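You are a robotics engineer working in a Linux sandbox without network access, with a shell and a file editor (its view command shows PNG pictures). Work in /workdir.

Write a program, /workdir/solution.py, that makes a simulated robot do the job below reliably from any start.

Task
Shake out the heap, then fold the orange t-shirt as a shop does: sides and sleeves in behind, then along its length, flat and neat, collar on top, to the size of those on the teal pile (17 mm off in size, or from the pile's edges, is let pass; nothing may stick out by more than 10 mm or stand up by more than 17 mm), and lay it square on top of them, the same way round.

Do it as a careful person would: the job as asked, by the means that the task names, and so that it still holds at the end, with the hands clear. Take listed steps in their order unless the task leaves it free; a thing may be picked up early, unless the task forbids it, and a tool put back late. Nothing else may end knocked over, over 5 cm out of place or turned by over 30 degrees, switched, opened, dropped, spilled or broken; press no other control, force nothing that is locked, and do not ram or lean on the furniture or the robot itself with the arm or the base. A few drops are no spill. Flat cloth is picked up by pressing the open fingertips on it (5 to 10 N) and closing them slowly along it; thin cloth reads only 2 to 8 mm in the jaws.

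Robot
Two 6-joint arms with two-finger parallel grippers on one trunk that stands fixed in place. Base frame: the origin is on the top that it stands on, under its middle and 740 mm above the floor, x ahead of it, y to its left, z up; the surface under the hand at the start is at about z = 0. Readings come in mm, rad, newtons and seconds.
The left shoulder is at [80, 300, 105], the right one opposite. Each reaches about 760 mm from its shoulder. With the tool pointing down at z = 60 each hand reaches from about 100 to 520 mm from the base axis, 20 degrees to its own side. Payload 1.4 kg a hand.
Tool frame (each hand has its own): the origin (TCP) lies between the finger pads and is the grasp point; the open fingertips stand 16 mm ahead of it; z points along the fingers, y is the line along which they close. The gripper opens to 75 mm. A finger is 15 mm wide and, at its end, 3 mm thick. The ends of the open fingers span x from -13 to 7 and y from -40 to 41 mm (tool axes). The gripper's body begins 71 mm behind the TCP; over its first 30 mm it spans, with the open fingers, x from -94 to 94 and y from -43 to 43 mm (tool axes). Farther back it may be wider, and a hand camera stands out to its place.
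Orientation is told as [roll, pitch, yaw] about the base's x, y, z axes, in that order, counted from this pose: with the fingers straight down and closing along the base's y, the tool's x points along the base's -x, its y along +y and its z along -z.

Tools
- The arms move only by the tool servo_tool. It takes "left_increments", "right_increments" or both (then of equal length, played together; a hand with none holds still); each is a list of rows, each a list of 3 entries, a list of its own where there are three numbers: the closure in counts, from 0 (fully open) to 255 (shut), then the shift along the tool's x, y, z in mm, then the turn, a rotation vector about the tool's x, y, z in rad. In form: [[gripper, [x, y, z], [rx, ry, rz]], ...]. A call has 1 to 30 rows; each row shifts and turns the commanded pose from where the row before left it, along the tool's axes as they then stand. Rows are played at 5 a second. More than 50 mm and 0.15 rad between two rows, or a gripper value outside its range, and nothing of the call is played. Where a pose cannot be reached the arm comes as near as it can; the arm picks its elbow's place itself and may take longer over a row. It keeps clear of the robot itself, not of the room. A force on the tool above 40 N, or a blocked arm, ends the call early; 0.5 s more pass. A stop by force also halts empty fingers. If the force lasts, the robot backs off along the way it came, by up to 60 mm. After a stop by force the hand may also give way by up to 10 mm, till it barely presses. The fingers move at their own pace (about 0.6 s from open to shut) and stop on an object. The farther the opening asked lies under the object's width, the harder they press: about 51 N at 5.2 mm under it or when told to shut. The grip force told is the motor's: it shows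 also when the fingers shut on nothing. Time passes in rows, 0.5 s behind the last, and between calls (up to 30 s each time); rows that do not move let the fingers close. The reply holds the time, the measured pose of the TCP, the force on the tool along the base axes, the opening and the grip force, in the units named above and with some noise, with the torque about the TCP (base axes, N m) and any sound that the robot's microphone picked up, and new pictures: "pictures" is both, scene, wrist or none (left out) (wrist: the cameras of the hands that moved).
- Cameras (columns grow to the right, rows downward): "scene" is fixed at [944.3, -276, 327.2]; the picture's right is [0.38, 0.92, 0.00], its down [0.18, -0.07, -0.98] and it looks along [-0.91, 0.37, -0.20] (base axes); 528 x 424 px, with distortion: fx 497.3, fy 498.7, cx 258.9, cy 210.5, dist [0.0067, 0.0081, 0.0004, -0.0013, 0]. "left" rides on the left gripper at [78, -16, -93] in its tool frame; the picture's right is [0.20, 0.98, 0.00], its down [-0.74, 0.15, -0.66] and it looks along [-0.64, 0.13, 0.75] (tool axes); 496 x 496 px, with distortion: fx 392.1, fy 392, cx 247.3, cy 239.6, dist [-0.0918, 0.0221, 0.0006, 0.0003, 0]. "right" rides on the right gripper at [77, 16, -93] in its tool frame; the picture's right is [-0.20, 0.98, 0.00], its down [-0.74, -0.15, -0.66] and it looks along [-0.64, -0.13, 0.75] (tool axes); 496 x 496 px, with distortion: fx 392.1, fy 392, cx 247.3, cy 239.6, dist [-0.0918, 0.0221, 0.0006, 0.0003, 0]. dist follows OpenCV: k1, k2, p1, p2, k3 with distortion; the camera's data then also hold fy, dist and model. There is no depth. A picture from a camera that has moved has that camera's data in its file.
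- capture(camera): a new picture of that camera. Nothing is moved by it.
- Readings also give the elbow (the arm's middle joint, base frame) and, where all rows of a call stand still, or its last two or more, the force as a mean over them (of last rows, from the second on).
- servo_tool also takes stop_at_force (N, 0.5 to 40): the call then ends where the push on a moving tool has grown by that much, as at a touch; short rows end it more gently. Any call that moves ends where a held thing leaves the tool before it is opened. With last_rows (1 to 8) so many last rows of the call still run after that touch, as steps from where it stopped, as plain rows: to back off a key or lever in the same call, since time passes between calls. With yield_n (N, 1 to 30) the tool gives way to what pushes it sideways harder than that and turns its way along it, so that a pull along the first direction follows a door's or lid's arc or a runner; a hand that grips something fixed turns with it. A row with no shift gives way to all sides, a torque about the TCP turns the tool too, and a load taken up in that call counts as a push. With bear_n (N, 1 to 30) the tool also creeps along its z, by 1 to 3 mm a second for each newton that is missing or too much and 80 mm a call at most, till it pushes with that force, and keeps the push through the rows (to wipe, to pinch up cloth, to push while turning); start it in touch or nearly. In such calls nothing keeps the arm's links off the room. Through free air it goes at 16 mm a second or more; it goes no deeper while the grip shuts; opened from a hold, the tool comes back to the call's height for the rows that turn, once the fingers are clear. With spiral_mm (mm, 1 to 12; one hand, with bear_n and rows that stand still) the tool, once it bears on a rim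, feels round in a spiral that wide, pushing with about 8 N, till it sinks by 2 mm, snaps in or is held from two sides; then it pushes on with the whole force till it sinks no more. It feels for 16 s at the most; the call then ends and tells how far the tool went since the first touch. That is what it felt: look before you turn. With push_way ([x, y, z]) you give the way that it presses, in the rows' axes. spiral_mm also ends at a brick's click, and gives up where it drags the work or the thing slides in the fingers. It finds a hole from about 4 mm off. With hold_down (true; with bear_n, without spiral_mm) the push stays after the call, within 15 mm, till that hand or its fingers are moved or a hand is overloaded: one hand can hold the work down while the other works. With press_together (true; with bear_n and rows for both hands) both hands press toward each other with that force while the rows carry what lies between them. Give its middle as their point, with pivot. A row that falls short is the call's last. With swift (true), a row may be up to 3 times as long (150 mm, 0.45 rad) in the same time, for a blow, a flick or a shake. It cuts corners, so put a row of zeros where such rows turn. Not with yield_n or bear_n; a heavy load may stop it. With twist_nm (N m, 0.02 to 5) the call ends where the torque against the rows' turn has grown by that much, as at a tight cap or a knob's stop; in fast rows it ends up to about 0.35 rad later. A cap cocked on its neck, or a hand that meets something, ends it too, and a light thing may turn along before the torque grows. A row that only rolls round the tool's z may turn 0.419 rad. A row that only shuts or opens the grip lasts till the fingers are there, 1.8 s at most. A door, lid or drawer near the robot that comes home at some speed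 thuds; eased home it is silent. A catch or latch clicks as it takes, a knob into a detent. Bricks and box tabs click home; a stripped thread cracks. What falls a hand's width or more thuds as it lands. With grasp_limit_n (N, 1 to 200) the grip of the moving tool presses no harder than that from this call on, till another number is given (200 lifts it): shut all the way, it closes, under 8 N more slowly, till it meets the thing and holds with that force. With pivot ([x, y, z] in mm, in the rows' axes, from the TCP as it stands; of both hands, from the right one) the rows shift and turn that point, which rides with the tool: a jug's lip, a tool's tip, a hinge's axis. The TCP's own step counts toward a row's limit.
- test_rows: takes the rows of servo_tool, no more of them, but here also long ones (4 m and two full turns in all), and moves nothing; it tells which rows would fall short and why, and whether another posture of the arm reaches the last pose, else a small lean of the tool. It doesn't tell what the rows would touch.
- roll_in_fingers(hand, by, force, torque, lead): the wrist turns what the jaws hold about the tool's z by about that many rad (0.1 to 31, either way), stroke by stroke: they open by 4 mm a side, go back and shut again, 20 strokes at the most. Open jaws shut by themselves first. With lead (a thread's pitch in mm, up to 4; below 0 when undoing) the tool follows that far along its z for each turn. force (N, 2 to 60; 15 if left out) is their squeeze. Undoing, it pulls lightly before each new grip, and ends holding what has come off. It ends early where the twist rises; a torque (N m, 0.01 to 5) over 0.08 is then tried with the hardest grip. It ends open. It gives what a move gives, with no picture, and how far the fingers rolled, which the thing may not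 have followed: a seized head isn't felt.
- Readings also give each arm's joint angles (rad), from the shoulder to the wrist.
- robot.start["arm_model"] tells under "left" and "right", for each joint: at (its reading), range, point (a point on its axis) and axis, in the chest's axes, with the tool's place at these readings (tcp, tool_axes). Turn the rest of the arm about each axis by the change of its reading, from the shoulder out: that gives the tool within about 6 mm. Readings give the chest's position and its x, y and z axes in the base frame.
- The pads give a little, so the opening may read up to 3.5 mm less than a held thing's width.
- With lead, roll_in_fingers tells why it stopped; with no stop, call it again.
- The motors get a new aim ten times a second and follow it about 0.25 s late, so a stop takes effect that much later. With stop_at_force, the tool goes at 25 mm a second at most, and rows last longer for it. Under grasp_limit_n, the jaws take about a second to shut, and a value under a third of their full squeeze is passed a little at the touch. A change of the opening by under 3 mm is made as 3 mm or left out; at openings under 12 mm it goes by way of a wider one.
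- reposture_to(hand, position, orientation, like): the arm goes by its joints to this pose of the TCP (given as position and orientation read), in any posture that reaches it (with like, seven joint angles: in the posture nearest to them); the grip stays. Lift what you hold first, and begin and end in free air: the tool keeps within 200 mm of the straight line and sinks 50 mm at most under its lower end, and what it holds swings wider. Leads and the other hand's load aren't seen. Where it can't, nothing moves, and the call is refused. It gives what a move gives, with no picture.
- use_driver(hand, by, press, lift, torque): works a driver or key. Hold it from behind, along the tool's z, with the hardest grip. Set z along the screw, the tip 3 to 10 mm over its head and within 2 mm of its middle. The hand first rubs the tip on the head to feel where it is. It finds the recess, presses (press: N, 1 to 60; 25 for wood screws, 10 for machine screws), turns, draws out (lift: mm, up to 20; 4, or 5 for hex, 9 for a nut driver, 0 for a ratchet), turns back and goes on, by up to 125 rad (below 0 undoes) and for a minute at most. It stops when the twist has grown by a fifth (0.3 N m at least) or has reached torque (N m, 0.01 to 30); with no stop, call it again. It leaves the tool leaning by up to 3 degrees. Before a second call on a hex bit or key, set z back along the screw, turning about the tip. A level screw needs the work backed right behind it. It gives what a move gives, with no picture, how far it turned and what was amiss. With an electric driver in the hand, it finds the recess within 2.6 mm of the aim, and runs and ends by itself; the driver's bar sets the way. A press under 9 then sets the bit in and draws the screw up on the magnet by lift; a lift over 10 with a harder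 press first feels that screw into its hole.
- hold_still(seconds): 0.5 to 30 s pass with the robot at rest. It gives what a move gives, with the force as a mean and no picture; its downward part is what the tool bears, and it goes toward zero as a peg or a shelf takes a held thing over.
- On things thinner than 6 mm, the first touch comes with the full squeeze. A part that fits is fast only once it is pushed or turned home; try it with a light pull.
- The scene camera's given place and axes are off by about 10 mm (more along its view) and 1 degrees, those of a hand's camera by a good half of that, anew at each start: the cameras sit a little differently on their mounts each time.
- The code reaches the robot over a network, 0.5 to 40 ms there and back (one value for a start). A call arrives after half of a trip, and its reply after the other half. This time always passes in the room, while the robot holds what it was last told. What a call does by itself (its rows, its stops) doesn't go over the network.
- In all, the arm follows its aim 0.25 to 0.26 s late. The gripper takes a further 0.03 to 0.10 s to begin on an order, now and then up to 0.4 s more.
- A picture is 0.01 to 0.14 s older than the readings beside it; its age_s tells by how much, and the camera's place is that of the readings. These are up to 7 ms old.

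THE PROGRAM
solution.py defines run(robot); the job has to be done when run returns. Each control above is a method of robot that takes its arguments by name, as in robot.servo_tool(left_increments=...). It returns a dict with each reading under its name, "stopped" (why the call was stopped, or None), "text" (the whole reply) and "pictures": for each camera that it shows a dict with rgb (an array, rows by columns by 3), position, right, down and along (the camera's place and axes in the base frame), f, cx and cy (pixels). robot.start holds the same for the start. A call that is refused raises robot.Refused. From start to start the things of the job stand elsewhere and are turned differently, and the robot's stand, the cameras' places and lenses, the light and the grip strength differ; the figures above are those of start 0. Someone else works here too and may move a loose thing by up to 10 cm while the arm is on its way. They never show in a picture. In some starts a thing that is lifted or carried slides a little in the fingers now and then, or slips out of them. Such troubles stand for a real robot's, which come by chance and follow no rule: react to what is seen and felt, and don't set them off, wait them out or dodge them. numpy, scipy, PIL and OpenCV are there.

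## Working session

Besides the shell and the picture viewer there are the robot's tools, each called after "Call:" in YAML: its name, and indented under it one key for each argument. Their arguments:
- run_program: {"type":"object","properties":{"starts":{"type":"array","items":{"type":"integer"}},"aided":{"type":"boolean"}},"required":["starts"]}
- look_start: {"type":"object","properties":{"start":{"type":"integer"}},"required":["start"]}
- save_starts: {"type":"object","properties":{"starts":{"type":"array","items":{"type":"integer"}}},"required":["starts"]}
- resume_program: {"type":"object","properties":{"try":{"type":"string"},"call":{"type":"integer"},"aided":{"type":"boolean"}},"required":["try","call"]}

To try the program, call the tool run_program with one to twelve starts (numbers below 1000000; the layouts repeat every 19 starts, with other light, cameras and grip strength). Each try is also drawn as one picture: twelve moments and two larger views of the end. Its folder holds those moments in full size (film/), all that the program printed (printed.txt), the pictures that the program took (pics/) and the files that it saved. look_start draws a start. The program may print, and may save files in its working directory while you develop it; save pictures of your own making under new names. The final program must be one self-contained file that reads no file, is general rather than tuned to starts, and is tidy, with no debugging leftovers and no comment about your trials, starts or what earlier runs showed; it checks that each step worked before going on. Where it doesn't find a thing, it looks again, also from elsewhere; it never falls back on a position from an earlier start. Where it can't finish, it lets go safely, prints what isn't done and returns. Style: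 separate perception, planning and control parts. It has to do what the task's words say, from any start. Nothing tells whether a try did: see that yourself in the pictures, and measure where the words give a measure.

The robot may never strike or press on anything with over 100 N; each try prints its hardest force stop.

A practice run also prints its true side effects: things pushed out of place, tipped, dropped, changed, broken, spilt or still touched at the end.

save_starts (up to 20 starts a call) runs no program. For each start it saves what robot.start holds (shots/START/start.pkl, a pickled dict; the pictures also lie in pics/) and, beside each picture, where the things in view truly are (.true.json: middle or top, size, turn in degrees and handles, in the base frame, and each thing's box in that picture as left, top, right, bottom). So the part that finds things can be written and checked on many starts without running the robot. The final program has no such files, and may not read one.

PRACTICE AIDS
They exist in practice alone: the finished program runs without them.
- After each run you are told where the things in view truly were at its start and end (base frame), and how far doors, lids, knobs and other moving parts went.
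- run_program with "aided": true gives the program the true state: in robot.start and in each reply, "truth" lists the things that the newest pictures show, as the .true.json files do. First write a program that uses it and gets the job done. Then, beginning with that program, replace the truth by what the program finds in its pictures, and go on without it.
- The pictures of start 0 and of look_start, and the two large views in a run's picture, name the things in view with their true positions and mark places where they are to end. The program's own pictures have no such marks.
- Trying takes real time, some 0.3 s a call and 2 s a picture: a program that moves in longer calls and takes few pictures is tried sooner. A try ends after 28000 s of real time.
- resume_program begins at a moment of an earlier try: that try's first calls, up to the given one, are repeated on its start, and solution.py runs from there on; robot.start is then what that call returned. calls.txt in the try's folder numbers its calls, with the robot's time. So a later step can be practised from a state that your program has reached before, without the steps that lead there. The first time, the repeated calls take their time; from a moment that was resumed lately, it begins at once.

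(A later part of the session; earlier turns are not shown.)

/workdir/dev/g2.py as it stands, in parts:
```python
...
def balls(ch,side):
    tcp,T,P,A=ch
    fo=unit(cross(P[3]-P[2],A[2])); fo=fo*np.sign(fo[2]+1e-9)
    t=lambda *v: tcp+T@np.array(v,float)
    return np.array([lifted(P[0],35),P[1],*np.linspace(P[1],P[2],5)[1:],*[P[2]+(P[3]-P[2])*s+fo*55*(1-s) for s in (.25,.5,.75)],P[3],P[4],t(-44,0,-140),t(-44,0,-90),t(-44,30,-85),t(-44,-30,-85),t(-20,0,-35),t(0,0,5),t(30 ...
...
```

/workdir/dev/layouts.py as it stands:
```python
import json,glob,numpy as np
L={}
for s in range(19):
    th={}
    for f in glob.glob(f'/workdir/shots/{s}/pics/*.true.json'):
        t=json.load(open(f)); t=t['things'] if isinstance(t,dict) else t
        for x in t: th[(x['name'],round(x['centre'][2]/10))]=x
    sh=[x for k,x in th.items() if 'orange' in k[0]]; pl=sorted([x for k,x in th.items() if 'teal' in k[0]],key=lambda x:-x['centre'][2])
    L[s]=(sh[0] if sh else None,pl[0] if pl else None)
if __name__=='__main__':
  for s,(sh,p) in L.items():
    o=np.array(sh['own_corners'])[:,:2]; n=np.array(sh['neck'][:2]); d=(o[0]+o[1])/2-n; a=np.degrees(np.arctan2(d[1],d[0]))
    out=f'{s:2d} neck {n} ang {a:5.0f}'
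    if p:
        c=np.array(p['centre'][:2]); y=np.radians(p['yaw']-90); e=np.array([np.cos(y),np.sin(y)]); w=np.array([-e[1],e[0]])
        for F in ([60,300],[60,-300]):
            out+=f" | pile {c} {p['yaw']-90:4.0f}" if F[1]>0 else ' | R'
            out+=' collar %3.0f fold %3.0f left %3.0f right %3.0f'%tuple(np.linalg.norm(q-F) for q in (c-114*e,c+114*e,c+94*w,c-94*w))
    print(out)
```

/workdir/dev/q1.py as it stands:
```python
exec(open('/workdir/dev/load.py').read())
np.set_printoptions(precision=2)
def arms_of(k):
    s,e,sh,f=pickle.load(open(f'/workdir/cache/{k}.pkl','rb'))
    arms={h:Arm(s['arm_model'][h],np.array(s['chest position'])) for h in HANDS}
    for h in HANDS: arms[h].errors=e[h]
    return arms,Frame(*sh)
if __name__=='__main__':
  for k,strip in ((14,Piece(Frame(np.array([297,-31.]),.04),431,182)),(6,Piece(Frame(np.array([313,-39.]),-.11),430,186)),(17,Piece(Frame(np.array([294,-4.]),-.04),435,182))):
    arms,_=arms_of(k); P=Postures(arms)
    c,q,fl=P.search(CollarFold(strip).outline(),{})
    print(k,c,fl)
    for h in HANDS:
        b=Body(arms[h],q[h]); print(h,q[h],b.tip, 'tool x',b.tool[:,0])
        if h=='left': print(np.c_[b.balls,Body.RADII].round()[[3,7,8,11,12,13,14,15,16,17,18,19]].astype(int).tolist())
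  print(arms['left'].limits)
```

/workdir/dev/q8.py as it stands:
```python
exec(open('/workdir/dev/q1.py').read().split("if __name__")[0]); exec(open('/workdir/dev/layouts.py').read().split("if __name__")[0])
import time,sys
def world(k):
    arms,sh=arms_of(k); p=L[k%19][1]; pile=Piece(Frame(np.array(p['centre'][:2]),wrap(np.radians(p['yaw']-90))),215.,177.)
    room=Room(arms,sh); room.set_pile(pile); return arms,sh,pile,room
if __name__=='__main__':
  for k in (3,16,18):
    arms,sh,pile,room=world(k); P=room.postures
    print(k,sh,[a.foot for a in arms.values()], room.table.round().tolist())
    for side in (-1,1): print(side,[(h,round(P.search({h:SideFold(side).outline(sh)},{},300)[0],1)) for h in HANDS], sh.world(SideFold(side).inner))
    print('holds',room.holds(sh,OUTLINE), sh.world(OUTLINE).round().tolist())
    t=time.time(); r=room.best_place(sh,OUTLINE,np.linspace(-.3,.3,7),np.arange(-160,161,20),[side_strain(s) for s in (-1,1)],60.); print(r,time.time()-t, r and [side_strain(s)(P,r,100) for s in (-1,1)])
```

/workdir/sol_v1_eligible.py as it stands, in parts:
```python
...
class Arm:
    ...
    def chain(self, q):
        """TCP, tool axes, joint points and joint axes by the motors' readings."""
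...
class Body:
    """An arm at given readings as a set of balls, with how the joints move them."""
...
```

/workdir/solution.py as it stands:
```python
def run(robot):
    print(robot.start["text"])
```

Call:
resume_program:
  try: "041_start49"
  call: 119

```text
start 49: the program ran to its end; ended at 234 s after 0 calls; force stops 0; side effects: none; picture: runs/042_start49/film.png
truly, at the start (base frame, mm): orange t-shirt middle [301.0, -87.0, 2.0], its own corners (two of the hem, then the upper outer ends) [[534.0, 78.0, 2.0], [531.0, -255.0, 2.0], [185.0, -338.0, 3.0], [188.0, 166.0, 3.0]], the middle of its top edge [98.0, -86.0, 2.0], 100% lying open; folded teal t-shirt middle [375.0, 354.0, 31.0], turned 110.0 degrees; folded teal t-shirt middle [367.0, 345.0, 10.0], turned 107.0 degrees
truly, at the end (base frame, mm): orange t-shirt middle [298.0, -89.0, 7.0], its own corners (two of the hem, then the upper outer ends) [[522.0, -27.0, 7.0], [509.0, -161.0, 6.0], [173.0, -33.0, 5.0], [183.0, -159.0, 21.0]], the middle of its top edge [100.0, -81.0, 2.0], 49% lying open; folded teal t-shirt middle [367.0, 345.0, 10.0], turned 107.0 degrees; folded teal t-shirt middle [375.0, 354.0, 31.0], turned 110.0 degrees
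clock: 234.4
left_position: [234.1, -34.5, 122.7]
left_orientation: [0.05, -0.022, -2.768]
left_wrist_force: [0.3, 0.0, 0.7]
left_torque: [0.02, 0.04, 0.03]
left_gripper_width: 75.0
left_grasp_force: 0.1
left_joint angles: [1.197, 0.351, 0.0, 1.417, 1.321, 1.548, -1.569]
left_elbow: [99.9, 197.0, 353.1]
left hand out of reach, approached as far as the arm can: row 18 (row 18: the arm would meet the other arm; short by 6.0 mm and 0.035 rad)
right_position: [477.9, -120.3, 122.7]
right_orientation: [-0.091, -0.22, 0.249]
right_wrist_force: [-4.0, -1.1, -1.8]
right_torque: [-0.02, 0.02, 0.07]
right_gripper_width: 74.9
right_grasp_force: 0.1
right_joint angles: [0.436, 0.799, 0.0, 0.7, 1.442, 1.7, 0.183]
right_elbow: [250.2, -212.0, 289.1]
left joints allow a turn about the tool's z of: [0.349, 0.0]
right joints allow a turn about the tool's z of: [1.92, 0.0]
chest position: [-0.0, 0.1, 105.1]
chest axes: [[1.0, 0.0, 0.0], [0.0, 1.0, 0.0], [0.0, 0.0, 1.0]]
```

View /workdir/runs/041_start55/film.png

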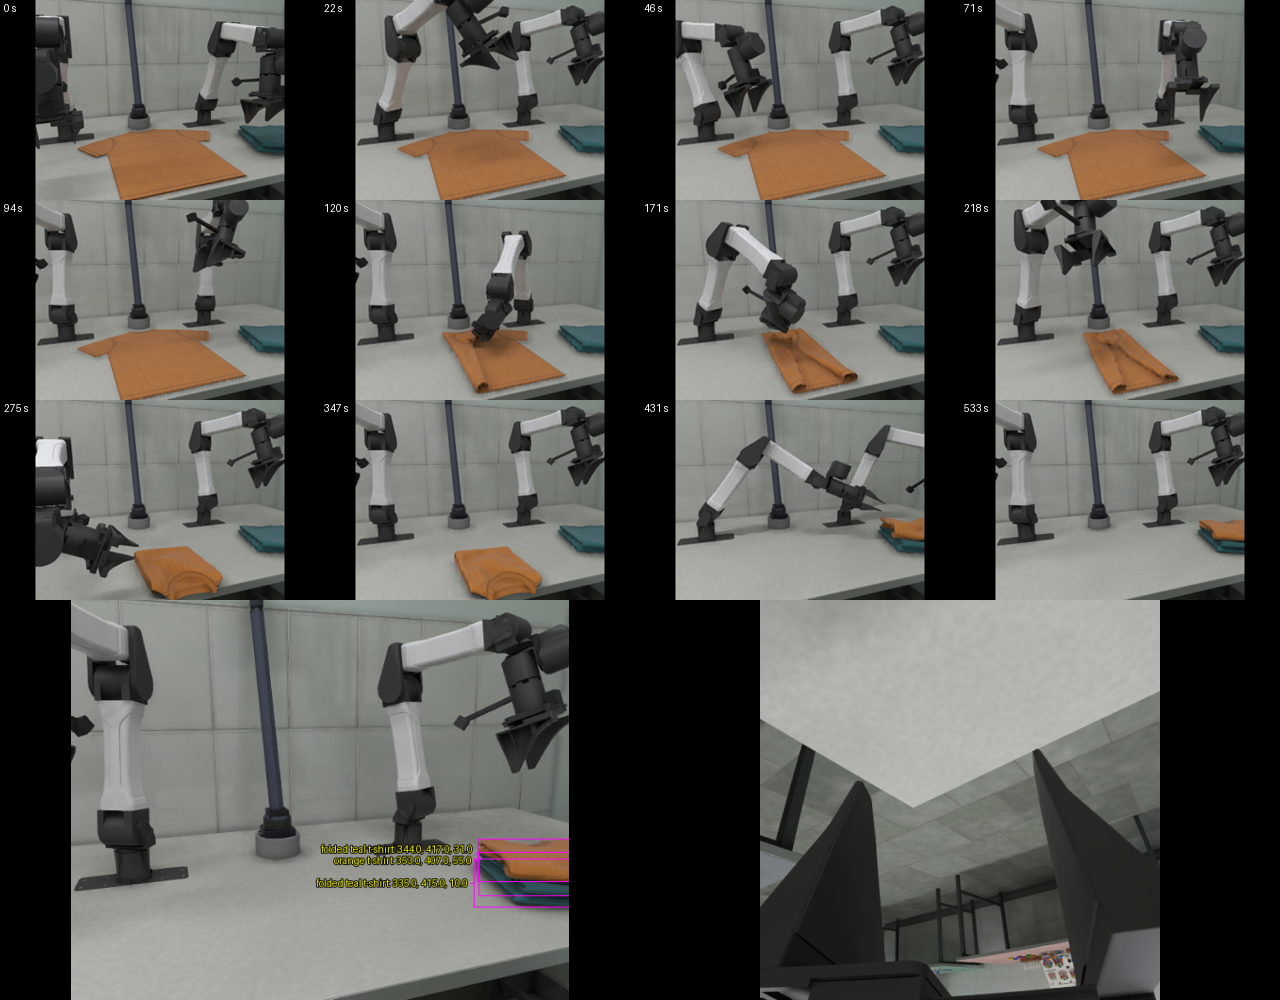

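Call:
resume_program:
  try: "041_start49"
  call: 120

```text
start 49: the program ran to its end; ended at 236 s after 0 calls; force stops 0; side effects: none; picture: runs/043_start49/film.png
truly, at the start (base frame, mm): orange t-shirt middle [301.0, -87.0, 2.0], its own corners (two of the hem, then the upper outer ends) [[534.0, 78.0, 2.0], [531.0, -255.0, 2.0], [185.0, -338.0, 3.0], [188.0, 166.0, 3.0]], the middle of its top edge [98.0, -86.0, 2.0], 100% lying open; folded teal t-shirt middle [375.0, 354.0, 31.0], turned 110.0 degrees; folded teal t-shirt middle [367.0, 345.0, 10.0], turned 107.0 degrees
truly, at the end (base frame, mm): orange t-shirt middle [298.0, -89.0, 7.0], its own corners (two of the hem, then the upper outer ends) [[522.0, -27.0, 7.0], [509.0, -161.0, 6.0], [173.0, -33.0, 5.0], [183.0, -159.0, 21.0]], the middle of its top edge [100.0, -81.0, 2.0], 49% lying open; folded teal t-shirt middle [375.0, 354.0, 31.0], turned 110.0 degrees; folded teal t-shirt middle [367.0, 345.0, 10.0], turned 107.0 degrees
clock: 235.7
left_position: [318.8, 63.2, 140.5]
left_orientation: [0.085, -0.043, -2.096]
left_wrist_force: [1.3, -1.5, 1.1]
left_torque: [0.01, 0.03, 0.02]
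left_gripper_width: 75.0
left_grasp_force: 0.1
left_joint angles: [0.853, 0.262, 0.0, 1.463, 1.321, 1.557, -1.239]
left_elbow: [117.9, 233.0, 360.1]
right_position: [494.2, -180.6, 148.8]
right_orientation: [-0.079, -0.234, 0.171]
right_wrist_force: [2.5, 1.5, 0.9]
right_torque: [-0.01, 0.04, 0.05]
right_gripper_width: 74.9
right_grasp_force: 0.1
right_joint angles: [0.297, 0.803, 0.0, 0.585, 1.532, 1.679, 0.122]
right_elbow: [261.2, -239.0, 289.1]
right hand out of reach, approached as far as the arm can: row 3 (row 3: joint 4 at its end (1 is at the shoulder); short by 34.0 mm and 0.035 rad)
left joints allow a turn about the tool's z of: [0.698, -3.491]
right joints allow a turn about the tool's z of: [1.92, -2.269]
chest position: [-0.0, 0.1, 105.1]
chest axes: [[1.0, 0.0, 0.0], [0.0, 1.0, 0.0], [0.0, 0.0, 1.0]]
```

```bash
cd /workdir; grep -h "FAIL" runs/03[4-9]_*/log.txt runs/040_*/log.txt | grep ^R | cut -c1-260 | head -40; python3 - <<'EOF'
import re
L=[l.split() for l in open('/workdir/runs/041_start55/calls.txt')]
t=[float(l[1]) for l in L]
print([(i+1,round(b-a,1)) for i,(a,b) in enumerate(zip([0]+t,t))])
EOF
```

```text
R FAIL 96 travel<park<look_at stopped in row 7 (right hand): the arm was blocked; the commanded pose is now the measured one []
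R FAIL 150 move<slip_out<lay_on_pile None ["left hand out of reach, approached as far as the arm can: row 11 (row 11: the arm would meet the robot's body; short by 6.0 mm and 0.017 rad)"]
[(1, 1.4), (2, 3.1), (3, 0.8), (4, 1.4), (5, 0.7), (6, 1.2), (7, 0.7), (8, 1.4), (9, 1.3), (10, 0.7), (11, 1.8), (12, 1.7), (13, 0.7), (14, 2.7), (15, 1.3), (16, 0.8), (17, 1.5), (18, 0.8), (19, 2.2), (20, 0.7), (21, 4.2), (22, 0.7), (23, 1.6), (24, 0.7), (25, 1.4), (26, 0.7), (27, 4.1), (28, 0.7), (29, 2.5), (30, 0.7), (31, 1.8), (32, 0.8), (33, 1.8), (34, 2.4), (35, 0.7), (36, 1.6), (37, 0.8), (38, 2.4), (39, 0.7), (40, 4.2), (41, 0.7), (42, 1.6), (43, 0.8), (44, 1.4), (45, 0.7), (46, 4.1), (47, 0.7), (48, 1.3), (49, 0.8), (50, 1.8), (51, 0.7), (52, 6.6), (53, 0.7), (54, 1.4), (55, 0.7), (56, 1.2), (57, 0.7), (58, 1.4), (59, 0.8), (60, 2.3), (61, 0.7), (62, 1.4), (63, 0.7), (64, 2.6), (65, 2.4), (66, 0.8), (67, 1.6), (68, 0.7), (69, 3.6), (70, 3.4), (71, 0.7), (72, 1.4), (73, 0.8), (74, 1.0), (75, 1.9), (76, 4.0), (77, 1.2), (78, 1.7), (79, 2.7), (80, 0.7), (81, 2.5), (82, 2.4), (83, 0.7), (84, 2.8), (85, 6.5), (86, 6.5), (87, 6.6), (88, 2.1), (89, 2.6), (90, 0.7), (91, 1.4), (92, 0.8), (93, 0.9), (94, 1.9), (95, 4.0), (96, 1.2), (97, 1.7), (98, 2.7), (99, 0.7), (100, 2.5), (101, 2.4), (102, 0.8), (103, 2.7), (104, 6.5), (105, 6.6), (106, 6.5), (107, 1.9), (108, 2.5), (109, 0.7), (110, 2.5), (111, 2.5), (112, 0.7), (113, 4.3), (114, 0.8), (115, 4.7), (116, 1.4), (117, 1.1), (118, 3.0), (119, 4.1), (120, 5.2), (121, 0.8), (122, 2.5), (123, 2.4), (124, 0.7), (125, 2.5), (126, 4.1), (127, 0.8), (128, 4.7), (129, 1.4), (130, 1.1), (131, 2.0), (132, 1.4), (133, 6.8), (134, 1.3), (135, 2.8), (136, 1.8), (137, 2.5), (138, 0.7), (139, 4.3), (140, 0.7), (141, 4.1), (142, 2.5), (143, 0.7), (144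, 2.7), (145, 2.6), (146, 6.5), (147, 6.4), (148, 2.6), (149, 0.8), (150, 4.3), (151, 0.7), (152, 4.3), (153, 0.7), (154, 2.5), (155, 2.4), (156, 0.8), (157, 19.6), (158, 2.6), (159, 1.4), (160, 0.8), (161, 7.0), (162, 0.9), (163, 1.4), (164, 3.2), (165, 2.4), (166, 0.7), (167, 2.5), (168, 4.0), (169, 0.7), (170, 4.2), (171, 0.7), (172, 2.8), (173, 4.0), (174, 0.8), (175, 1.4), (176, 0.7), (177, 1.3), (178, 0.7), (179, 1.4), (180, 0.7), (181, 1.9), (182, 0.7), (183, 2.5), (184, 2.4), (185, 0.7), (186, 5.1), (187, 1.3), (188, 3.7), (189, 2.2), (190, 1.6), (191, 1.9), (192, 2.0), (193, 4.9), (194, 1.7), (195, 2.0), (196, 2.8), (197, 3.7), (198, 1.6), (199, 6.5), (200, 6.5), (201, 6.6), (202, 1.7), (203, 4.0), (204, 0.7), (205, 1.4), (206, 0.7), (207, 1.2), (208, 0.7), (209, 1.2), (210, 0.7), (211, 3.0), (212, 6.5), (213, 6.5), (214, 4.3), (215, 4.0), (216, 0.7), (217, 1.4), (218, 0.7), (219, 1.2), (220, 0.7), (221, 1.2), (222, 0.7), (223, 3.0), (224, 6.6), (225, 6.5), (226, 4.4), (227, 4.0), (228, 0.7), (229, 1.4), (230, 0.7), (231, 1.2), (232, 0.7), (233, 1.1), (234, 0.8), (235, 2.9)]
```

```bash
cd /workdir && cat > dev/q15.py <<'EOF'
exec(open('/workdir/dev/q8.py').read().split("if __name__=='__main__':\n  for k in (3")[0])
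arms,sh,pile,room=world(11)
q={'left':np.array([1.197,0.351,1.417,1.321,1.548,-1.569]),'right':np.array([0.436,0.799,0.7,1.442,1.7,0.183])}
b={h:Body(arms[h],q[h]) for h in HANDS}
D=np.linalg.norm(b['left'].balls[:,None]-b['right'].balls,axis=2)-Body.RADII[:,None]-Body.RADII
for k in np.argsort(D.ravel())[:6]:
    i,j=np.unravel_index(k,D.shape); print(i,j,D[i,j].round(),b['left'].balls[i].round(),b['right'].balls[j].round())
for h in HANDS: print(arms[h].chain(q[h])[0], arms[h].chain(q[h])[2].round().tolist())
EOF
python3 dev/q15.py; grep -n "TOOL_DOWN" src/*.py; grep -rl "reposture" dev/*.py runs/*/solution.py | head; grep -rh "other arm" runs/*/log.txt runs/*/printed.txt | cut -c1-250 | head -20
```

```text
12 7 45.0 [209. -78. 292.] [ 250. -212.  289.]
12 8 67.0 [209. -78. 292.] [ 293. -192.  348.]
12 6 76.0 [209. -78. 292.] [ 207. -231.  243.]
13 7 85.0 [194. -43. 264.] [ 250. -212.  289.]
15 7 87.0 [187. -72. 210.] [ 250. -212.  289.]
15 6 89.0 [187. -72. 210.] [ 207. -231.  243.]
[234.73 -34.66 122.78] [[60.0, 300.0, 64.0], [67.0, 281.0, 105.0], [101.0, 197.0, 353.0], [193.0, -38.0, 364.0], [209.0, -78.0, 292.0], [194.0, -43.0, 255.0]]
[ 478.05 -120.15  122.86] [[60.0, -300.0, 64.0], [78.0, -291.0, 105.0], [250.0, -212.0, 289.0], [467.0, -110.0, 367.0], [516.0, -88.0, 302.0], [489.0, -105.0, 260.0]]
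src/a_head.py:11:TOOL_DOWN = np.diag([-1.0, 1.0, -1.0])
  [6] side       t=10.0 real=52 l aim[218.3  60.9  83.4] off[0. 0. 0.] z[ -1  17 -99] F[-1.4  1.6 -0.2] w=2.0 FAIL None ['left hand out of reach, approached as far as the arm can: row 6 (row 6: the arm would meet the other arm; short by 23.0 mm and 0
  [6] side       t=10.0 real=52 r aim[506.6  23.5  45.3] off[-0.2 10.3 -8.4] z[ 55  19 -81] F[1.8 2.2 0.1] w=1.7 FAIL None ['left hand out of reach, approached as far as the arm can: row 6 (row 6: the arm would meet the other arm; short by 23.0 mm an
  [7] side       t=10.7 real=61 l aim[223.8  50.7  85.4] off[0. 0. 0.] z[  0  16 -99] F[-1.2  1.7 -0.7] w=2.0 FAIL None ['left hand out of reach, approached as far as the arm can: row 1 (row 1: the arm would meet the other arm; short by 34.0 mm and 0
  [7] side       t=10.7 real=61 r aim[509.  -22.5  16. ] off[-1.7 52.2 22.5] z[ 55  19 -81] F[ 1.   1.2 -0.4] w=1.7 FAIL None ['left hand out of reach, approached as far as the arm can: row 1 (row 1: the arm would meet the other arm; short by 34.0 mm
  [9] side       t=12.7 real=71 l aim[222.2  45.4  97.7] off[0. 0. 0.] z[ -1  16 -99] F[-1.5  2.8 -0.1] w=29.9 FAIL None ['left hand out of reach, approached as far as the arm can: row 1 (row 1: the arm would meet the other arm; short by 5.0 mm and 0
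  [9] side       t=12.7 real=71 r aim[511.1 -62.4  76. ] off[ -2.5  86.7 -21.8] z[ 55  19 -81] F[ 1.3  0.6 -1.2] w=29.6 FAIL None ['left hand out of reach, approached as far as the arm can: row 1 (row 1: the arm would meet the other arm; short by 5.0
22 False left hand would fall short: row 26 (row 26: the arm would meet the other arm; short by 6.0 mm and 0.0 rad; another posture of the arm reaches the last pose)
27 False left hand would fall short: row 24 (row 24: the arm would meet the other arm; short by 5.0 mm and 0.0 rad; another posture of the arm reaches the last pose)
56 False right hand would fall short: row 26, 27 (row 26: the arm would meet the other arm; short by 7.0 mm and 0.0 rad; another posture of the arm reaches the last pose)
72 False left hand would fall short: row 24 (row 24: the arm would meet the other arm; short by 4.0 mm and 0.0 rad; another posture of the arm reaches the last pose)
74 False left hand would fall short: row 28 (row 28: the arm would meet the other arm; short by 5.0 mm and 0.0 rad; another posture of the arm reaches the last pose)
81 False left hand would fall short: row 22 (row 22: the arm would meet the other arm; short by 5.0 mm and 0.0 rad; another posture of the arm reaches the last pose)
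88 False left hand would fall short: row 28 (row 28: the arm would meet the other arm; short by 3.0 mm and 0.0 rad; another posture of the arm reaches the last pose)
99 False left hand would fall short: row 28 (row 28: the arm would meet the other arm; short by 5.0 mm and 0.0 rad; another posture of the arm reaches the last pose)
109 False left hand would fall short: row 28 (row 28: the arm would meet the other arm; short by 3.0 mm and 0.0 rad; another posture of the arm reaches the last pose)
5 False left hand would fall short: row 26, 27 (row 26: the arm would meet the other arm; short by 5.0 mm and 0.0 rad; another posture of the arm reaches the last pose)
16 False left hand would fall short: row 27 (row 27: the arm would meet the other arm; short by 5.0 mm and 0.0 rad; another posture of the arm reaches the last pose)
17 False right hand would fall short: row 28, 29 (row 28: the arm would meet the other arm; short by 9.0 mm and 0.0 rad; another posture of the arm reaches the last pose)
20 False left hand would fall short: row 24, 25 (row 24: the arm would meet the other arm; short by 7.0 mm and 0.0 rad; another posture of the arm reaches the last pose)
38 False right hand would fall short: row 21, 22 (row 21: the arm would meet the other arm; short by 6.0 mm and 0.0 rad; another posture of the arm reaches the last pose)
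```

Call:
resume_program:
  try: "041_start55"
  call: 118

```text
start 55: the program ran to its end; ended at 229 s after 0 calls; force stops 1, the hardest at 40 N; side effects: none; picture: runs/044_start55/film.png
truly, at the start (base frame, mm): orange t-shirt middle [282.0, -1.0, 2.0], its own corners (two of the hem, then the upper outer ends) [[512.0, 167.0, 2.0], [515.0, -165.0, 2.0], [169.0, -254.0, 3.0], [165.0, 250.0, 3.0]], the middle of its top edge [79.0, -3.0, 2.0], 100% lying open; folded teal t-shirt middle [344.0, 417.0, 31.0], turned 72.0 degrees; folded teal t-shirt middle [335.0, 415.0, 10.0], turned 69.0 degrees
truly, at the end (base frame, mm): orange t-shirt middle [280.0, -6.0, 6.0], its own corners (two of the hem, then the upper outer ends) [[499.0, 63.0, 6.0], [498.0, -79.0, 5.0], [174.0, 60.0, 6.0], [160.0, -60.0, 22.0]], the middle of its top edge [81.0, -1.0, 2.0], 52% lying open; folded teal t-shirt middle [335.0, 415.0, 10.0], turned 69.0 degrees; folded teal t-shirt middle [344.0, 417.0, 31.0], turned 72.0 degrees
clock: 228.6
left_position: [134.4, 129.2, 109.7]
left_orientation: [0.316, -0.218, -3.107]
left_wrist_force: [-0.1, 1.8, -0.7]
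left_torque: [-0.05, -0.01, -0.01]
left_gripper_width: 26.1
left_grasp_force: 0.0
left_joint angles: [1.08, -0.606, 0.0, 2.321, 1.225, 1.244, -1.96]
left_elbow: [-1.2, 415.0, 322.0]
right_position: [103.7, -121.7, 118.2]
right_orientation: [-0.632, 0.354, 2.796]
right_wrist_force: [2.2, -0.6, -0.8]
right_torque: [0.0, 0.04, 0.03]
right_gripper_width: 26.1
right_grasp_force: 0.0
right_joint angles: [2.129, -0.6, 0.0, 2.496, 1.056, 2.262, -0.852]
right_elbow: [128.2, -409.0, 323.1]
left joints allow a turn about the tool's z of: [0.0, -4.363]
right joints allow a turn about the tool's z of: [0.873, -1.222]
chest position: [0.0, 0.2, 104.9]
chest axes: [[1.0, 0.0, 0.0], [0.0, 1.0, 0.0], [0.0, 0.0, 1.0]]
stops so far: 1, the hardest at 40 N
```

```bash
cd /workdir; python3 - <<'EOF'
import re
L=[l.split() for l in open('/workdir/runs/041_start56/calls.txt')]
t=[float(l[1]) for l in L]
print([(i+1,round(b-a,1)) for i,(a,b) in enumerate(zip([0]+t,t))][90:])
EOF
ls runs/041_start56/pics | tail -40 | tr '\n' ' '
```

```text
[(91, 1.9), (92, 5.2), (93, 0.7), (94, 1.4), (95, 0.8), (96, 3.3), (97, 6.6), (98, 6.5), (99, 6.6), (100, 2.1), (101, 3.9), (102, 0.8), (103, 1.4), (104, 0.7), (105, 32.0), (106, 1.3), (107, 0.8), (108, 3.6), (109, 1.3), (110, 2.0), (111, 0.7), (112, 1.4), (113, 0.8), (114, 2.5), (115, 4.5), (116, 0.8), (117, 34.3), (118, 3.7), (119, 1.3), (120, 0.8), (121, 3.2), (122, 1.3), (123, 4.7), (124, 0.7), (125, 1.6), (126, 0.8), (127, 2.5), (128, 4.0), (129, 0.8), (130, 31.2), (131, 1.4), (132, 0.9), (133, 2.3), (134, 1.5), (135, 3.5), (136, 2.0), (137, 0.8), (138, 1.4), (139, 0.7), (140, 2.5), (141, 4.0), (142, 0.7), (143, 2.1), (144, 1.4), (145, 1.2), (146, 1.9), (147, 1.4), (148, 2.8), (149, 4.0), (150, 2.6), (151, 0.7), (152, 1.4), (153, 0.7), (154, 2.5), (155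, 4.0), (156, 0.7), (157, 8.5), (158, 1.3), (159, 1.0), (160, 1.9), (161, 1.8), (162, 3.6), (163, 2.0), (164, 0.7), (165, 1.4), (166, 0.8), (167, 2.4), (168, 4.1), (169, 0.7), (170, 4.0), (171, 2.5), (172, 0.7), (173, 6.7), (174, 1.4), (175, 0.7), (176, 2.0), (177, 1.8), (178, 3.6), (179, 2.0), (180, 0.7), (181, 1.4), (182, 0.7), (183, 2.5), (184, 4.1), (185, 0.7), (186, 4.0), (187, 2.5), (188, 0.7), (189, 36.5), (190, 1.2), (191, 1.4), (192, 1.1), (193, 2.0), (194, 1.4), (195, 2.8), (196, 4.0), (197, 4.1), (198, 0.7), (199, 1.4), (200, 0.8), (201, 2.5), (202, 4.0), (203, 0.7), (204, 4.0), (205, 2.5), (206, 0.7), (207, 24.1), (208, 1.4), (209, 0.7), (210, 2.0), (211, 1.4), (212, 3.6), (213, 2.0), (214, 0.8), (215, 1.3), (216, 0.8), (217, 2.5), (218, 4.0), (219, 0.7), (220, 4.0), (221, 2.5), (222, 0.7), (223, 36.6), (224, 1.1), (225, 1.4), (226, 1.2), (227, 1.9), (228, 1.4), (229, 2.8), (230, 4.1)]
172_left.json 172_left.png 181_right.json 181_right.png 183_right.json 183_right.png 187_left.json 187_left.png 196_right.json 196_right.png 198_right.json 198_right.png 201_left.json 201_left.png 204_right.json 204_right.png 213_right.json 213_right.png 215_right.json 215_right.png 218_left.json 218_left.png 222_right.json 222_right.png 233_right.json 233_right.png 235_right.json 235_right.png 238_left.json 238_left.png 242_right.json 242_right.png 251_right.json 251_right.png 253_right.json 253_right.png 256_left.json 256_left.png 259_right.json 259_right.png 
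```

Call:
resume_program:
  try: "041_start55"
  call: 117

```text
start 55: the program ran to its end; ended at 226 s after 0 calls; force stops 1, the hardest at 40 N; side effects: none; picture: runs/045_start55/film.png
truly, at the start (base frame, mm): orange t-shirt middle [282.0, -1.0, 2.0], its own corners (two of the hem, then the upper outer ends) [[512.0, 167.0, 2.0], [515.0, -165.0, 2.0], [169.0, -254.0, 3.0], [165.0, 250.0, 3.0]], the middle of its top edge [79.0, -3.0, 2.0], 100% lying open; folded teal t-shirt middle [344.0, 417.0, 31.0], turned 72.0 degrees; folded teal t-shirt middle [335.0, 415.0, 10.0], turned 69.0 degrees
truly, at the end (base frame, mm): orange t-shirt middle [280.0, -6.0, 6.0], its own corners (two of the hem, then the upper outer ends) [[499.0, 63.0, 6.0], [498.0, -79.0, 5.0], [174.0, 60.0, 6.0], [160.0, -60.0, 22.0]], the middle of its top edge [81.0, -1.0, 2.0], 53% lying open; folded teal t-shirt middle [335.0, 415.0, 10.0], turned 69.0 degrees; folded teal t-shirt middle [344.0, 417.0, 31.0], turned 72.0 degrees
clock: 225.6
left_position: [136.8, 89.6, 16.7]
left_orientation: [0.452, -0.028, 3.136]
left_wrist_force: [-1.4, 1.4, 1.8]
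left_torque: [0.02, -0.01, 0.03]
left_gripper_width: 35.9
left_grasp_force: 0.0
left_joint angles: [1.306, -0.574, 0.0, 2.759, 0.525, 1.429, -1.805]
left_elbow: [27.8, 419.0, 327.0]
right_position: [112.1, -81.6, 32.6]
right_orientation: [-0.498, 0.042, 3.06]
right_wrist_force: [1.3, -0.8, 0.2]
right_torque: [-0.01, 0.03, 0.02]
right_gripper_width: 35.9
right_grasp_force: 0.0
right_joint angles: [1.6, -0.607, 0.0, 2.74, 0.518, 1.662, -1.492]
right_elbow: [64.2, -431.0, 322.1]
left joints allow a turn about the tool's z of: [0.175, -4.189]
right joints allow a turn about the tool's z of: [4.014, -0.524]
chest position: [0.0, 0.2, 104.9]
chest axes: [[1.0, 0.0, 0.0], [0.0, 1.0, 0.0], [0.0, 0.0, 1.0]]
stops so far: 1, the hardest at 40 N
stopped in row 3 (left hand): the force on the tool passed its limit at 40 N (the readings are from after the stop); the commanded pose is now the measured one
```

```bash
cd /workdir; for d in runs/040_start* runs/039_start*; do echo $d; grep -E "move<(descend<)?nip" $d/log.txt | head -6 | sed -E 's/t=.*real=[0-9]+//' | cut -c1-170; done 2>/dev/null | head -120
```

```text
runs/040_start0
  [67] move<move<nip                 l aim[144.5 125.7   8.4] off[-0.8 -2.4  1.8] z[  1 -26 -97] F[-0.5  0.4  0.7] e=2.68 w=35.5 
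  [67] move<move<nip                 r aim[110.  -30.4   7.7] off[-0.3  0.6  6.1] z[ -5  50 -86] F[-1.9 -3.5  5.8] e=2.63 w=36.0 
  [68] move<move<nip                 l aim[142.5 121.6   7.1] off[ 1.  -1.7  2.6] z[  1 -27 -96] F[0.  1.2 1.1] e=2.69 w=3.7 
  [68] move<move<nip                 r aim[110.9 -26.9   5.7] off[0.3 2.9 3.9] z[ -7  51 -86] F[ 0.3 -1.   2.2] e=2.63 w=3.0 
runs/040_start1
  [87] move<descend<nip              l aim[154.2  45.7  23.6] off[ 0.5 -1.1  2.6] z[  1 -48 -88] F[ 0.2 -0.5  0.5] e=2.62 w=36.0 
  [87] move<descend<nip              r aim[ 154.6 -108.7   23.6] off[0.8 0.2 2.6] z[  1  39 -92] F[-0.1  0.2  0.8] e=2.65 w=36.0 
  [88] move<nip<fold_in_half         l aim[153.1  48.9   7.5] off[ 0.5 -0.3  3.3] z[  0 -48 -88] F[-1.8  2.4  4.2] e=2.67 w=36.0 
  [88] move<nip<fold_in_half         r aim[ 153.1 -110.5    8.1] off[ 1.  -0.   2.1] z[  1  40 -92] F[0.2 0.2 0.3] e=2.72 w=36.0 
  [89] move<nip<fold_in_half         l aim[152.4  45.3   5.4] off[1. 0. 1.] z[  0 -47 -88] F[0.3 2.4 1.2] e=2.67 w=2.7 
  [89] move<nip<fold_in_half         r aim[ 152.1 -106.3    6.5] off[2.9 2.  4.1] z[  3  42 -91] F[ 0.  -0.4  1.4] e=2.74 w=3.1 
runs/040_start12
  [67] move<move<nip                 l aim[144.3 103.3   8. ] off[ 0.1 -0.2  2.3] z[ -9 -36 -93] F[0.3 0.4 0.5] e=2.68 w=36.0 
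  [67] move<move<nip                 r aim[117.2 -62.7   7.6] off[0.4 1.  4.6] z[  0  49 -87] F[-1.1 -4.6  8.4] e=2.71 w=35.9 
  [68] move<move<nip                 l aim[142.6  99.7   6.2] off[ 1.8 -0.6  2.3] z[ -8 -38 -92] F[0.1 0.  1. ] e=2.70 w=2.9 
  [68] move<move<nip                 r aim[117.9 -59.4   5.4] off[2.1 2.5 3. ] z[ -3  50 -87] F[0.5 0.3 1.9] e=2.72 w=2.7 
runs/040_start15
  [66] move<descend<nip              l aim[117.7  21.1  23.6] off[ 0.2 -0.9  2.2] z[ -6 -49 -87] F[-0.8 -0.3  0.6] e=2.57 w=35.9 
  [66] move<descend<nip              r aim[ 127.6 -132.9   23.6] off[1.2 1.6 3. ] z[-17  26 -95] F[-0.2  0.8  0.2] e=2.58 w=35.9 
  [67] move<nip<fold_in_half         l aim[117.1  24.    7.6] off[-0.3 -0.8  4.6] z[ -6 -48 -87] F[-1.7  3.6  8.7] e=2.62 w=35.9 
  [67] move<nip<fold_in_half         r aim[ 126.2 -135.7    8.6] off[0.5 1.5 1.6] z[-17  26 -95] F[-0.4  0.4 -0.9] e=2.64 w=35.9 
  [68] move<nip<fold_in_half         l aim[117.   20.4   5.6] off[ 1.1 -1.6  1.6] z[ -8 -49 -87] F[0.  1.4 1.9] e=2.62 w=3.1 
  [68] move<nip<fold_in_half         r aim[ 125.3 -131.5    7.4] off[2.8 2.2 2.8] z[-16  28 -95] F[0.  0.5 0.7] e=2.65 w=2.7 
runs/040_start19
  [66] move<descend<nip              l aim[147.1 124.5  23.6] off[ 0.3 -1.3  1.7] z[  1 -25 -97] F[1.  0.  0.7] e=2.62 w=36.0 
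  [66] move<descend<nip              r aim[112.4 -32.   23.6] off[-1.1  1.1  3. ] z[ -1  50 -86] F[-0.5  0.3  0.4] e=2.60 w=35.8 
  [67] move<nip<fold_in_half         l aim[146.2 127.1   8.4] off[-0.2 -1.6  3. ] z[  1 -25 -97] F[-0.1  0.7  0. ] e=2.67 w=36.0 
  [67] move<nip<fold_in_half         r aim[112.7 -34.9   7.7] off[-0.5  0.7  4.4] z[ -1  49 -87] F[-2.7 -4.3  7.1] e=2.64 w=35.8 
  [68] move<nip<fold_in_half         l aim[144.1 123.    7.1] off[ 2.6 -0.3  3. ] z[  1 -26 -96] F[-0.4  0.8  1.8] e=2.68 w=2.9 
  [68] move<nip<fold_in_half         r aim[113.6 -31.4   5.7] off[1.8 2.2 3.8] z[ -2  50 -86] F[-0.1 -0.9  1.7] e=2.64 w=3.1 
runs/040_start21
  [71] move<descend<nip              l aim[121.2  52.2  23.6] off[ 0.8 -1.   3.6] z[  1 -48 -88] F[0.3 0.4 0.3] e=2.66 w=36.0 
  [71] move<descend<nip              r aim[ 122.  -102.2   23.6] off[0.8 0.  0.9] z[-20  41 -89] F[0.1 0.8 0.5] e=2.63 w=36.0 
  [72] move<nip<fold_in_half         l aim[120.   55.2   7.7] off[ 1.8 -0.9  5.1] z[  1 -48 -88] F[-0.2  2.6  4.6] e=2.71 w=36.0 
  [72] move<nip<fold_in_half         r aim[ 120.7 -104.3    8.1] off[-0.   0.5  2.6] z[-19  41 -89] F[-0.1 -1.1  4.4] e=2.69 w=36.0 
  [73] move<nip<fold_in_half         l aim[119.5  51.5   5.7] off[ 1.9 -1.1  2.5] z[  1 -47 -88] F[-0.4  2.2  2.1] e=2.70 w=3.0 
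  [73] move<nip<fold_in_half         r aim[ 120.1 -100.5    6.4] off[2.2 5.  3.9] z[-13  43 -90] F[ 0.4 -0.2  1.3] e=2.71 w=3.0 
runs/040_start24
  [68] move<descend<nip              l aim[112.   85.3  23.6] off[ 1.6 -0.8  0.8] z[  7 -43 -90] F[-0.8  0.   0.4] e=2.69 w=36.0 
  [68] move<descend<nip              r aim[114.7 -71.   23.6] off[0.3 0.4 1.8] z[ -6  46 -88] F[-0.2 -0.3  1.4] e=2.69 w=35.9 
  [69] move<nip<fold_in_half         l aim[110.4  88.2   7.8] off[ 1.3 -0.5  3.9] z[  5 -43 -90] F[-2.   1.8  6.2] e=2.74 w=36.0 
  [69] move<nip<fold_in_half         r aim[113.9 -73.4   7.8] off[-0.1 -0.4  2.4] z[ -3  47 -88] F[ 0.5 -0.3 -0.1] e=2.76 w=35.9 
  [70] move<nip<fold_in_half         l aim[110.1  84.7   5.7] off[ 1.7 -2.7  3. ] z[  2 -46 -89] F[0.1 0.6 1.8] e=2.76 w=3.1 
  [70] move<nip<fold_in_half         r aim[113.3 -69.6   5.9] off[ 1.2 -0.6  1.8] z[  0  47 -88] F[ 0.5 -0.8  2. ] e=2.77 w=3.0 
runs/040_start3
runs/040_start4
  [69] move<descend<nip              l aim[128.3  43.5  23.6] off[-0.  -1.6  1.7] z[  0 -48 -88] F[-0.4 -0.5  0.3] e=2.62 w=35.7 
  [69] move<descend<nip              r aim[ 128.  -110.8   23.6] off[-0.8  3.4  4.3] z[-11  37 -92] F[0.1 0.  0.8] e=2.63 w=36.0 
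  [70] move<nip<fold_in_half         l aim[127.7  46.8   7.7] off[ 0.1 -1.9  3.1] z[  0 -47 -88] F[-0.9  0.2  2.5] e=2.67 w=35.7 
  [70] move<nip<fold_in_half         r aim[ 127.8 -114.9    8.3] off[-1.4  2.4  3.8] z[-11  36 -93] F[ 0.1 -1.3  3.5] e=2.69 w=36.0 
  [71] move<nip<fold_in_half         l aim[127.   43.    5.8] off[ 1.1 -1.1  1.5] z[  1 -47 -88] F[0.1 1.3 1.5] e=2.68 w=3.8 
  [71] move<nip<fold_in_half         r aim[ 127.1 -110.8    6.9] off[2.8 4.6 5.3] z[ -9  39 -92] F[ 0.7 -0.3  1.4] e=2.70 w=3.2 
runs/040_start7
  [73] move<move<nip                 l aim[120.2 125.1   8.5] off[1.2 0.5 1.5] z[-17 -26 -95] F[ 0.8 -0.6  0.4] e=2.65 w=35.9 
  [73] move<move<nip                 r aim[ 99.4 -32.6   7.7] off[0.8 1.8 3.7] z[-11  50 -86] F[-0.3 -0.5  0.9] e=2.63 w=35.9 
  [74] move<move<nip                 l aim[118.9 121.1   7.2] off[ 1.9 -1.3  2.3] z[-17 -28 -94] F[ 1.5 -0.6  2.3] e=2.66 w=2.7 
  [74] move<move<nip                 r aim[ 99.8 -29.    5.6] off[1.1 0.2 2.2] z[-13  50 -85] F[-0.5 -0.9  1.5] e=2.63 w=3.1 
runs/040_start8
  [68] move<descend<nip              l aim[153.4 101.1  23.6] off[ 0.8 -1.2  0.6] z[ 10 -38 -92] F[ 0.7 -0.3 -0.8] e=2.69 w=36.1 
  [68] move<descend<nip              r aim[124.8 -50.5  23.6] off[0.  2.7 2.9] z[  3  49 -87] F[0.4 0.  2. ] e=2.62 w=35.6 
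  [69] move<nip<fold_in_half         l aim[152.  104.    7.9] off[ 1.4 -1.1  1.3] z[ 11 -38 -92] F[-0.4  0.7  1.5] e=2.76 w=36.1 
  [69] move<nip<fold_in_half         r aim[124.3 -54.7   7.6] off[-0.3  1.8  3.7] z[  3  48 -88] F[-1.1 -2.2  7.4] e=2.67 w=35.6 
  [70] move<nip<fold_in_half         l aim[150.1 100.2   5.9] off[ 3.  -1.3  1.6] z[ 11 -41 -91] F[1.9 0.3 1.9] e=2.78 w=3.9 
  [70] move<nip<fold_in_half         r aim[124.9 -51.3   5.6] off[0.9 2.2 2.4] z[  1  49 -87] F[ 0.1 -1.5  2.4] e=2.68 w=3.5 
runs/040_start9
  [87] move<descend<nip              l aim[123.5  90.3  23.6] off[-1.  -1.2  2.5] z[ -8 -40 -91] F[0.  0.4 0.4] e=2.67 w=36.0 
  [87] move<descend<nip              r aim[105.9 -61.1  23.6] off[-0.1  0.   2.6] z[  6  48 -88] F[-0.8 -0.6  1.2] e=2.66 w=35.8 
  [88] move<nip<fold_in_half         l aim[123.5  93.1   8. ] off[-0.9 -1.1  4.4] z[ -8 -41 -91] F[-1.4  2.8  6.9] e=2.73 w=36.0 
  [88] move<nip<fold_in_half         r aim[105.5 -63.2   7.8] off[0.6 0.3 2.6] z[  6  47 -88] F[-1.8 -1.8  3.8] e=2.71 w=35.8 
  [89] move<nip<fold_in_half         l aim[122.1  89.3   6.3] off[ 2.6 -2.5  2.4] z[ -7 -43 -90] F[0.1 0.7 1.4] e=2.75 w=3.0 
  [89] move<nip<fold_in_half         r aim[105.8 -59.4   6. ] off[0.1 0.5 1.1] z[  6  46 -88] F[-0.6 -0.4  2.1] e=2.70 w=4.8 
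runs/039_start0
  [77] move<descend<nip              l aim[144.3 125.7  23.6] off[ 1.1 -0.2  3.3] z[ -1 -24 -97] F[-0.3 -1.1 -0.2] e=2.61 w=35.5 
  [77] move<descend<nip              r aim[110.3 -32.9  23.6] off[-1.   1.1  3.3] z[ -2  51 -86] F[-0.1  0.9  1.4] e=2.61 w=35.8 
  [78] move<nip<fold_in_half         l aim[142.8 127.5   8.5] off[1.1 0.5 2.2] z[ -1 -25 -97] F[-1.1 -0.7  0.8] e=2.67 w=35.5 
  [78] move<nip<fold_in_half         r aim[110.5 -35.9   7.7] off[-1.   0.3  4.6] z[ -2  49 -87] F[-3.2 -4.5  8.6] e=2.64 w=35.8 
  [79] move<nip<fold_in_half         l aim[140.8 123.5   7.2] off[ 1.9 -1.7  3. ] z[  0 -27 -96] F[0.4 0.1 0.9] e=2.68 w=4.3 
  [79] move<nip<fold_in_half         r aim[111.4 -32.3   5.7] off[-0.4  0.5  2.3] z[ -4  49 -87] F[-0.4 -1.9  1.9] e=2.65 w=3.4 
runs/039_start1
  [90] move<descend<nip              l aim[138.8  69.6  23.6] off[-0.5 -1.5  2.4] z[  1 -48 -88] F[ 0.7 -0.4  0.1] e=2.68 w=35.7 
  [90] move<descend<nip              r aim[141.7 -94.8  23.6] off[ 0.9 -0.5  2. ] z[ -4  43 -90] F[ 0.4 -0.9 -0.4] e=2.67 w=36.0 
  [91] move<nip<fold_in_half         l aim[138.5  73.    7.6] off[-0.5 -1.   2.9] z[  1 -48 -88] F[-0.1 -0.5  0.7] e=2.74 w=35.7 
  [91] move<nip<fold_in_half         r aim[140.2 -96.3   8. ] off[ 1.3 -0.1  2.9] z[ -3  44 -90] F[0.6 0.  0.5] e=2.73 w=36.0 
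  [92] move<nip<fold_in_half         l aim[137.9  69.5   5.5] off[0.2 0.5 0.6] z[  0 -47 -89] F[-0.1  0.8  0.8] e=2.74 w=4.1 
  [92] move<nip<fold_in_half         r aim[139.2 -92.3   6.2] off[3.8 2.1 4.8] z[ -2  46 -89] F[-0.5 -0.7  1.5] e=2.75 w=2.7 
runs/039_start10
  [89] move<descend<nip              l aim[129.   28.3  23.6] off[-0.5  0.   3. ] z[ -2 -50 -87] F[-0.1  1.8  0. ] e=2.55 w=35.9 
  [89] move<descend<nip              r aim[ 158.8 -131.2   23.6] off[0.6 1.4 2.7] z[-12  25 -96] F[-0.9  0.7  1.1] e=2.56 w=35.9 
  [90] move<nip<fold_in_half         l aim[128.8  30.7   7.5] off[-0.4 -0.7  3.2] z[ -4 -49 -87] F[-2.2  3.2  5.5] e=2.60 w=35.9 
  [90] move<nip<fold_in_half         r aim[ 157.5 -134.3    8.4] off[0.2 0.2 1.4] z[-12  24 -96] F[-0.1  1.3  1.9] e=2.63 w=35.9 
  [91] move<nip<fold_in_half         l aim[129.4  27.3   5.4] off[-0.3  2.   0.5] z[ -6 -49 -87] F[-0.9  0.7  1.1] e=2.60 w=3.8 
  [91] move<nip<fold_in_half         r aim[ 155.6 -130.4    7.1] off[2.3 0.2 1.5] z[-11  25 -96] F[-0.1  0.3  1. ] e=2.63 w=3.2 
runs/039_start12
  [75] move<descend<nip              l aim[143.2  99.1  23.6] off[-0.   0.5  1.9] z[-11 -37 -92] F[ 0.  -1.4  1.1] e=2.62 w=36.0 
  [75] move<descend<nip              r aim[120.4 -63.6  23.6] off[0.2 3.3 3.1] z[  6  48 -87] F[-0.9  0.8  1.5] e=2.66 w=36.0 
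  [76] move<nip<fold_in_half         l aim[142.5 101.    8. ] off[ 0.3 -0.1  2.6] z[-11 -38 -92] F[-0.5 -0.7  1.1] e=2.69 w=36.0 
  [76] move<nip<fold_in_half         r aim[120.  -68.3   7.7] off[0.8 2.  4.5] z[  6  47 -88] F[-2.2 -3.7  6.8] e=2.71 w=36.0 
  [77] move<nip<fold_in_half         l aim[141.   97.4   6.2] off[ 1.1 -1.3  3.1] z[-10 -39 -91] F[ 0.4 -0.2  1.1] e=2.70 w=3.6 
  [77] move<nip<fold_in_half         r aim[120.5 -64.9   5.6] off[1.6 4.4 3.6] z[  2  49 -87] F[-0.3 -0.5  1. ] e=2.72 w=3.2 
runs/039_start14
  [71] move<descend<nip              l aim[139.6  77.7  23.6] off[ 1.8 -1.1  3.4] z[-14 -43 -89] F[-0.1  0.2  0.6] e=2.66 w=36.0 
  [71] move<descend<nip              r aim[114.  -94.8  23.6] off[-0.5  1.8  2.3] z[ 21  43 -88] F[-0.9 -0.2  1. ] e=2.69 w=35.6 
  [72] move<nip<fold_in_half         l aim[137.7  80.8   7.7] off[1.1 0.  7.2] z[-14 -44 -89] F[-1.   4.4  7.8] e=2.72 w=36.0 
  [72] move<nip<fold_in_half         r aim[114.1 -97.8   8.1] off[-0.3  1.6  3. ] z[ 19  43 -88] F[-0.8 -1.   3. ] e=2.75 w=35.6 
  [73] move<nip<fold_in_half         l aim[136.2  77.4   5.7] off[ 1.8 -5.3  6.8] z[-10 -45 -88] F[0.5 0.1 2.2] e=2.74 w=2.6 
  [73] move<nip<fold_in_half         r aim[114.7 -93.9   6.5] off[1.1 2.2 2.6] z[ 16  43 -89] F[-0.6  0.4  1. ] e=2.76 w=3.3 
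runs/039_start15
  [48] move<descend<nip              l aim[117.9  25.9  23.6] off[-0.9 -1.7  3.1] z[ -3 -49 -87] F[-0.4 -0.2  0.8] e=2.59 w=35.9 
  [48] move<descend<nip              r aim[ 126.2 -130.2   23.6] off[1.5 0.6 2.6] z[-18  28 -94] F[-0.9  0.5  0.2] e=2.58 w=35.9 
  [49] move<nip<fold_in_half         l aim[118.   29.3   7.6] off[-0.6 -1.5  4.3] z[ -2 -48 -88] F[-0.9  1.4  4.5] e=2.63 w=35.9 
  [49] move<nip<fold_in_half         r aim[ 124.5 -132.4    8.5] off[1.7 0.7 2.8] z[-18  28 -94] F[-0.1 -0.4  0.4] e=2.64 w=35.9 
  [50] move<nip<fold_in_half         l aim[117.8  25.7   5.6] off[-0.1 -1.   1. ] z[ -4 -48 -88] F[-0.5  1.   1.4] e=2.63 w=3.1 
  [50] move<nip<fold_in_half         r aim[ 123.7 -128.2    7.4] off[2.1 1.6 2.3] z[-17  29 -94] F[0.1 0.5 1.4] e=2.65 w=2.7 
runs/039_start16
  [91] move<descend<nip              l aim[193.7 -79.7  23.6] off[ 1.5 -0.2  4. ] z[  4 -49 -87] F[-0.2 -0.8  1.2] e=2.20 w=36.0 
  [91] move<descend<nip              r aim[ 163.5 -226.7   23.7] off[-4.9 -2.2  1.1] z[-40  30 -87] F[-0.5  0.7  0.2] e=2.33 w=36.0 
  [92] move<nip<fold_in_half         l aim[191.9 -77.2   7. ] off[ 3.2 -6.8 12.8] z[  4 -51 -86] F[-0.6  1.   1.6] e=2.22 w=36.0 
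  [92] move<nip<fold_in_half         r aim[ 168.  -225.9    8. ] off[-4.2 -1.4  3.5] z[-48  34 -81] F[-1.3 -0.6  0.7] e=2.28 w=36.0 
  [93] move<nip<fold_in_half         l aim[189.9 -80.6   4.3] off[ 2.8 -0.5  5.4] z[  3 -48 -88] F[0.2 0.3 1. ] e=2.22 w=3.0 
```

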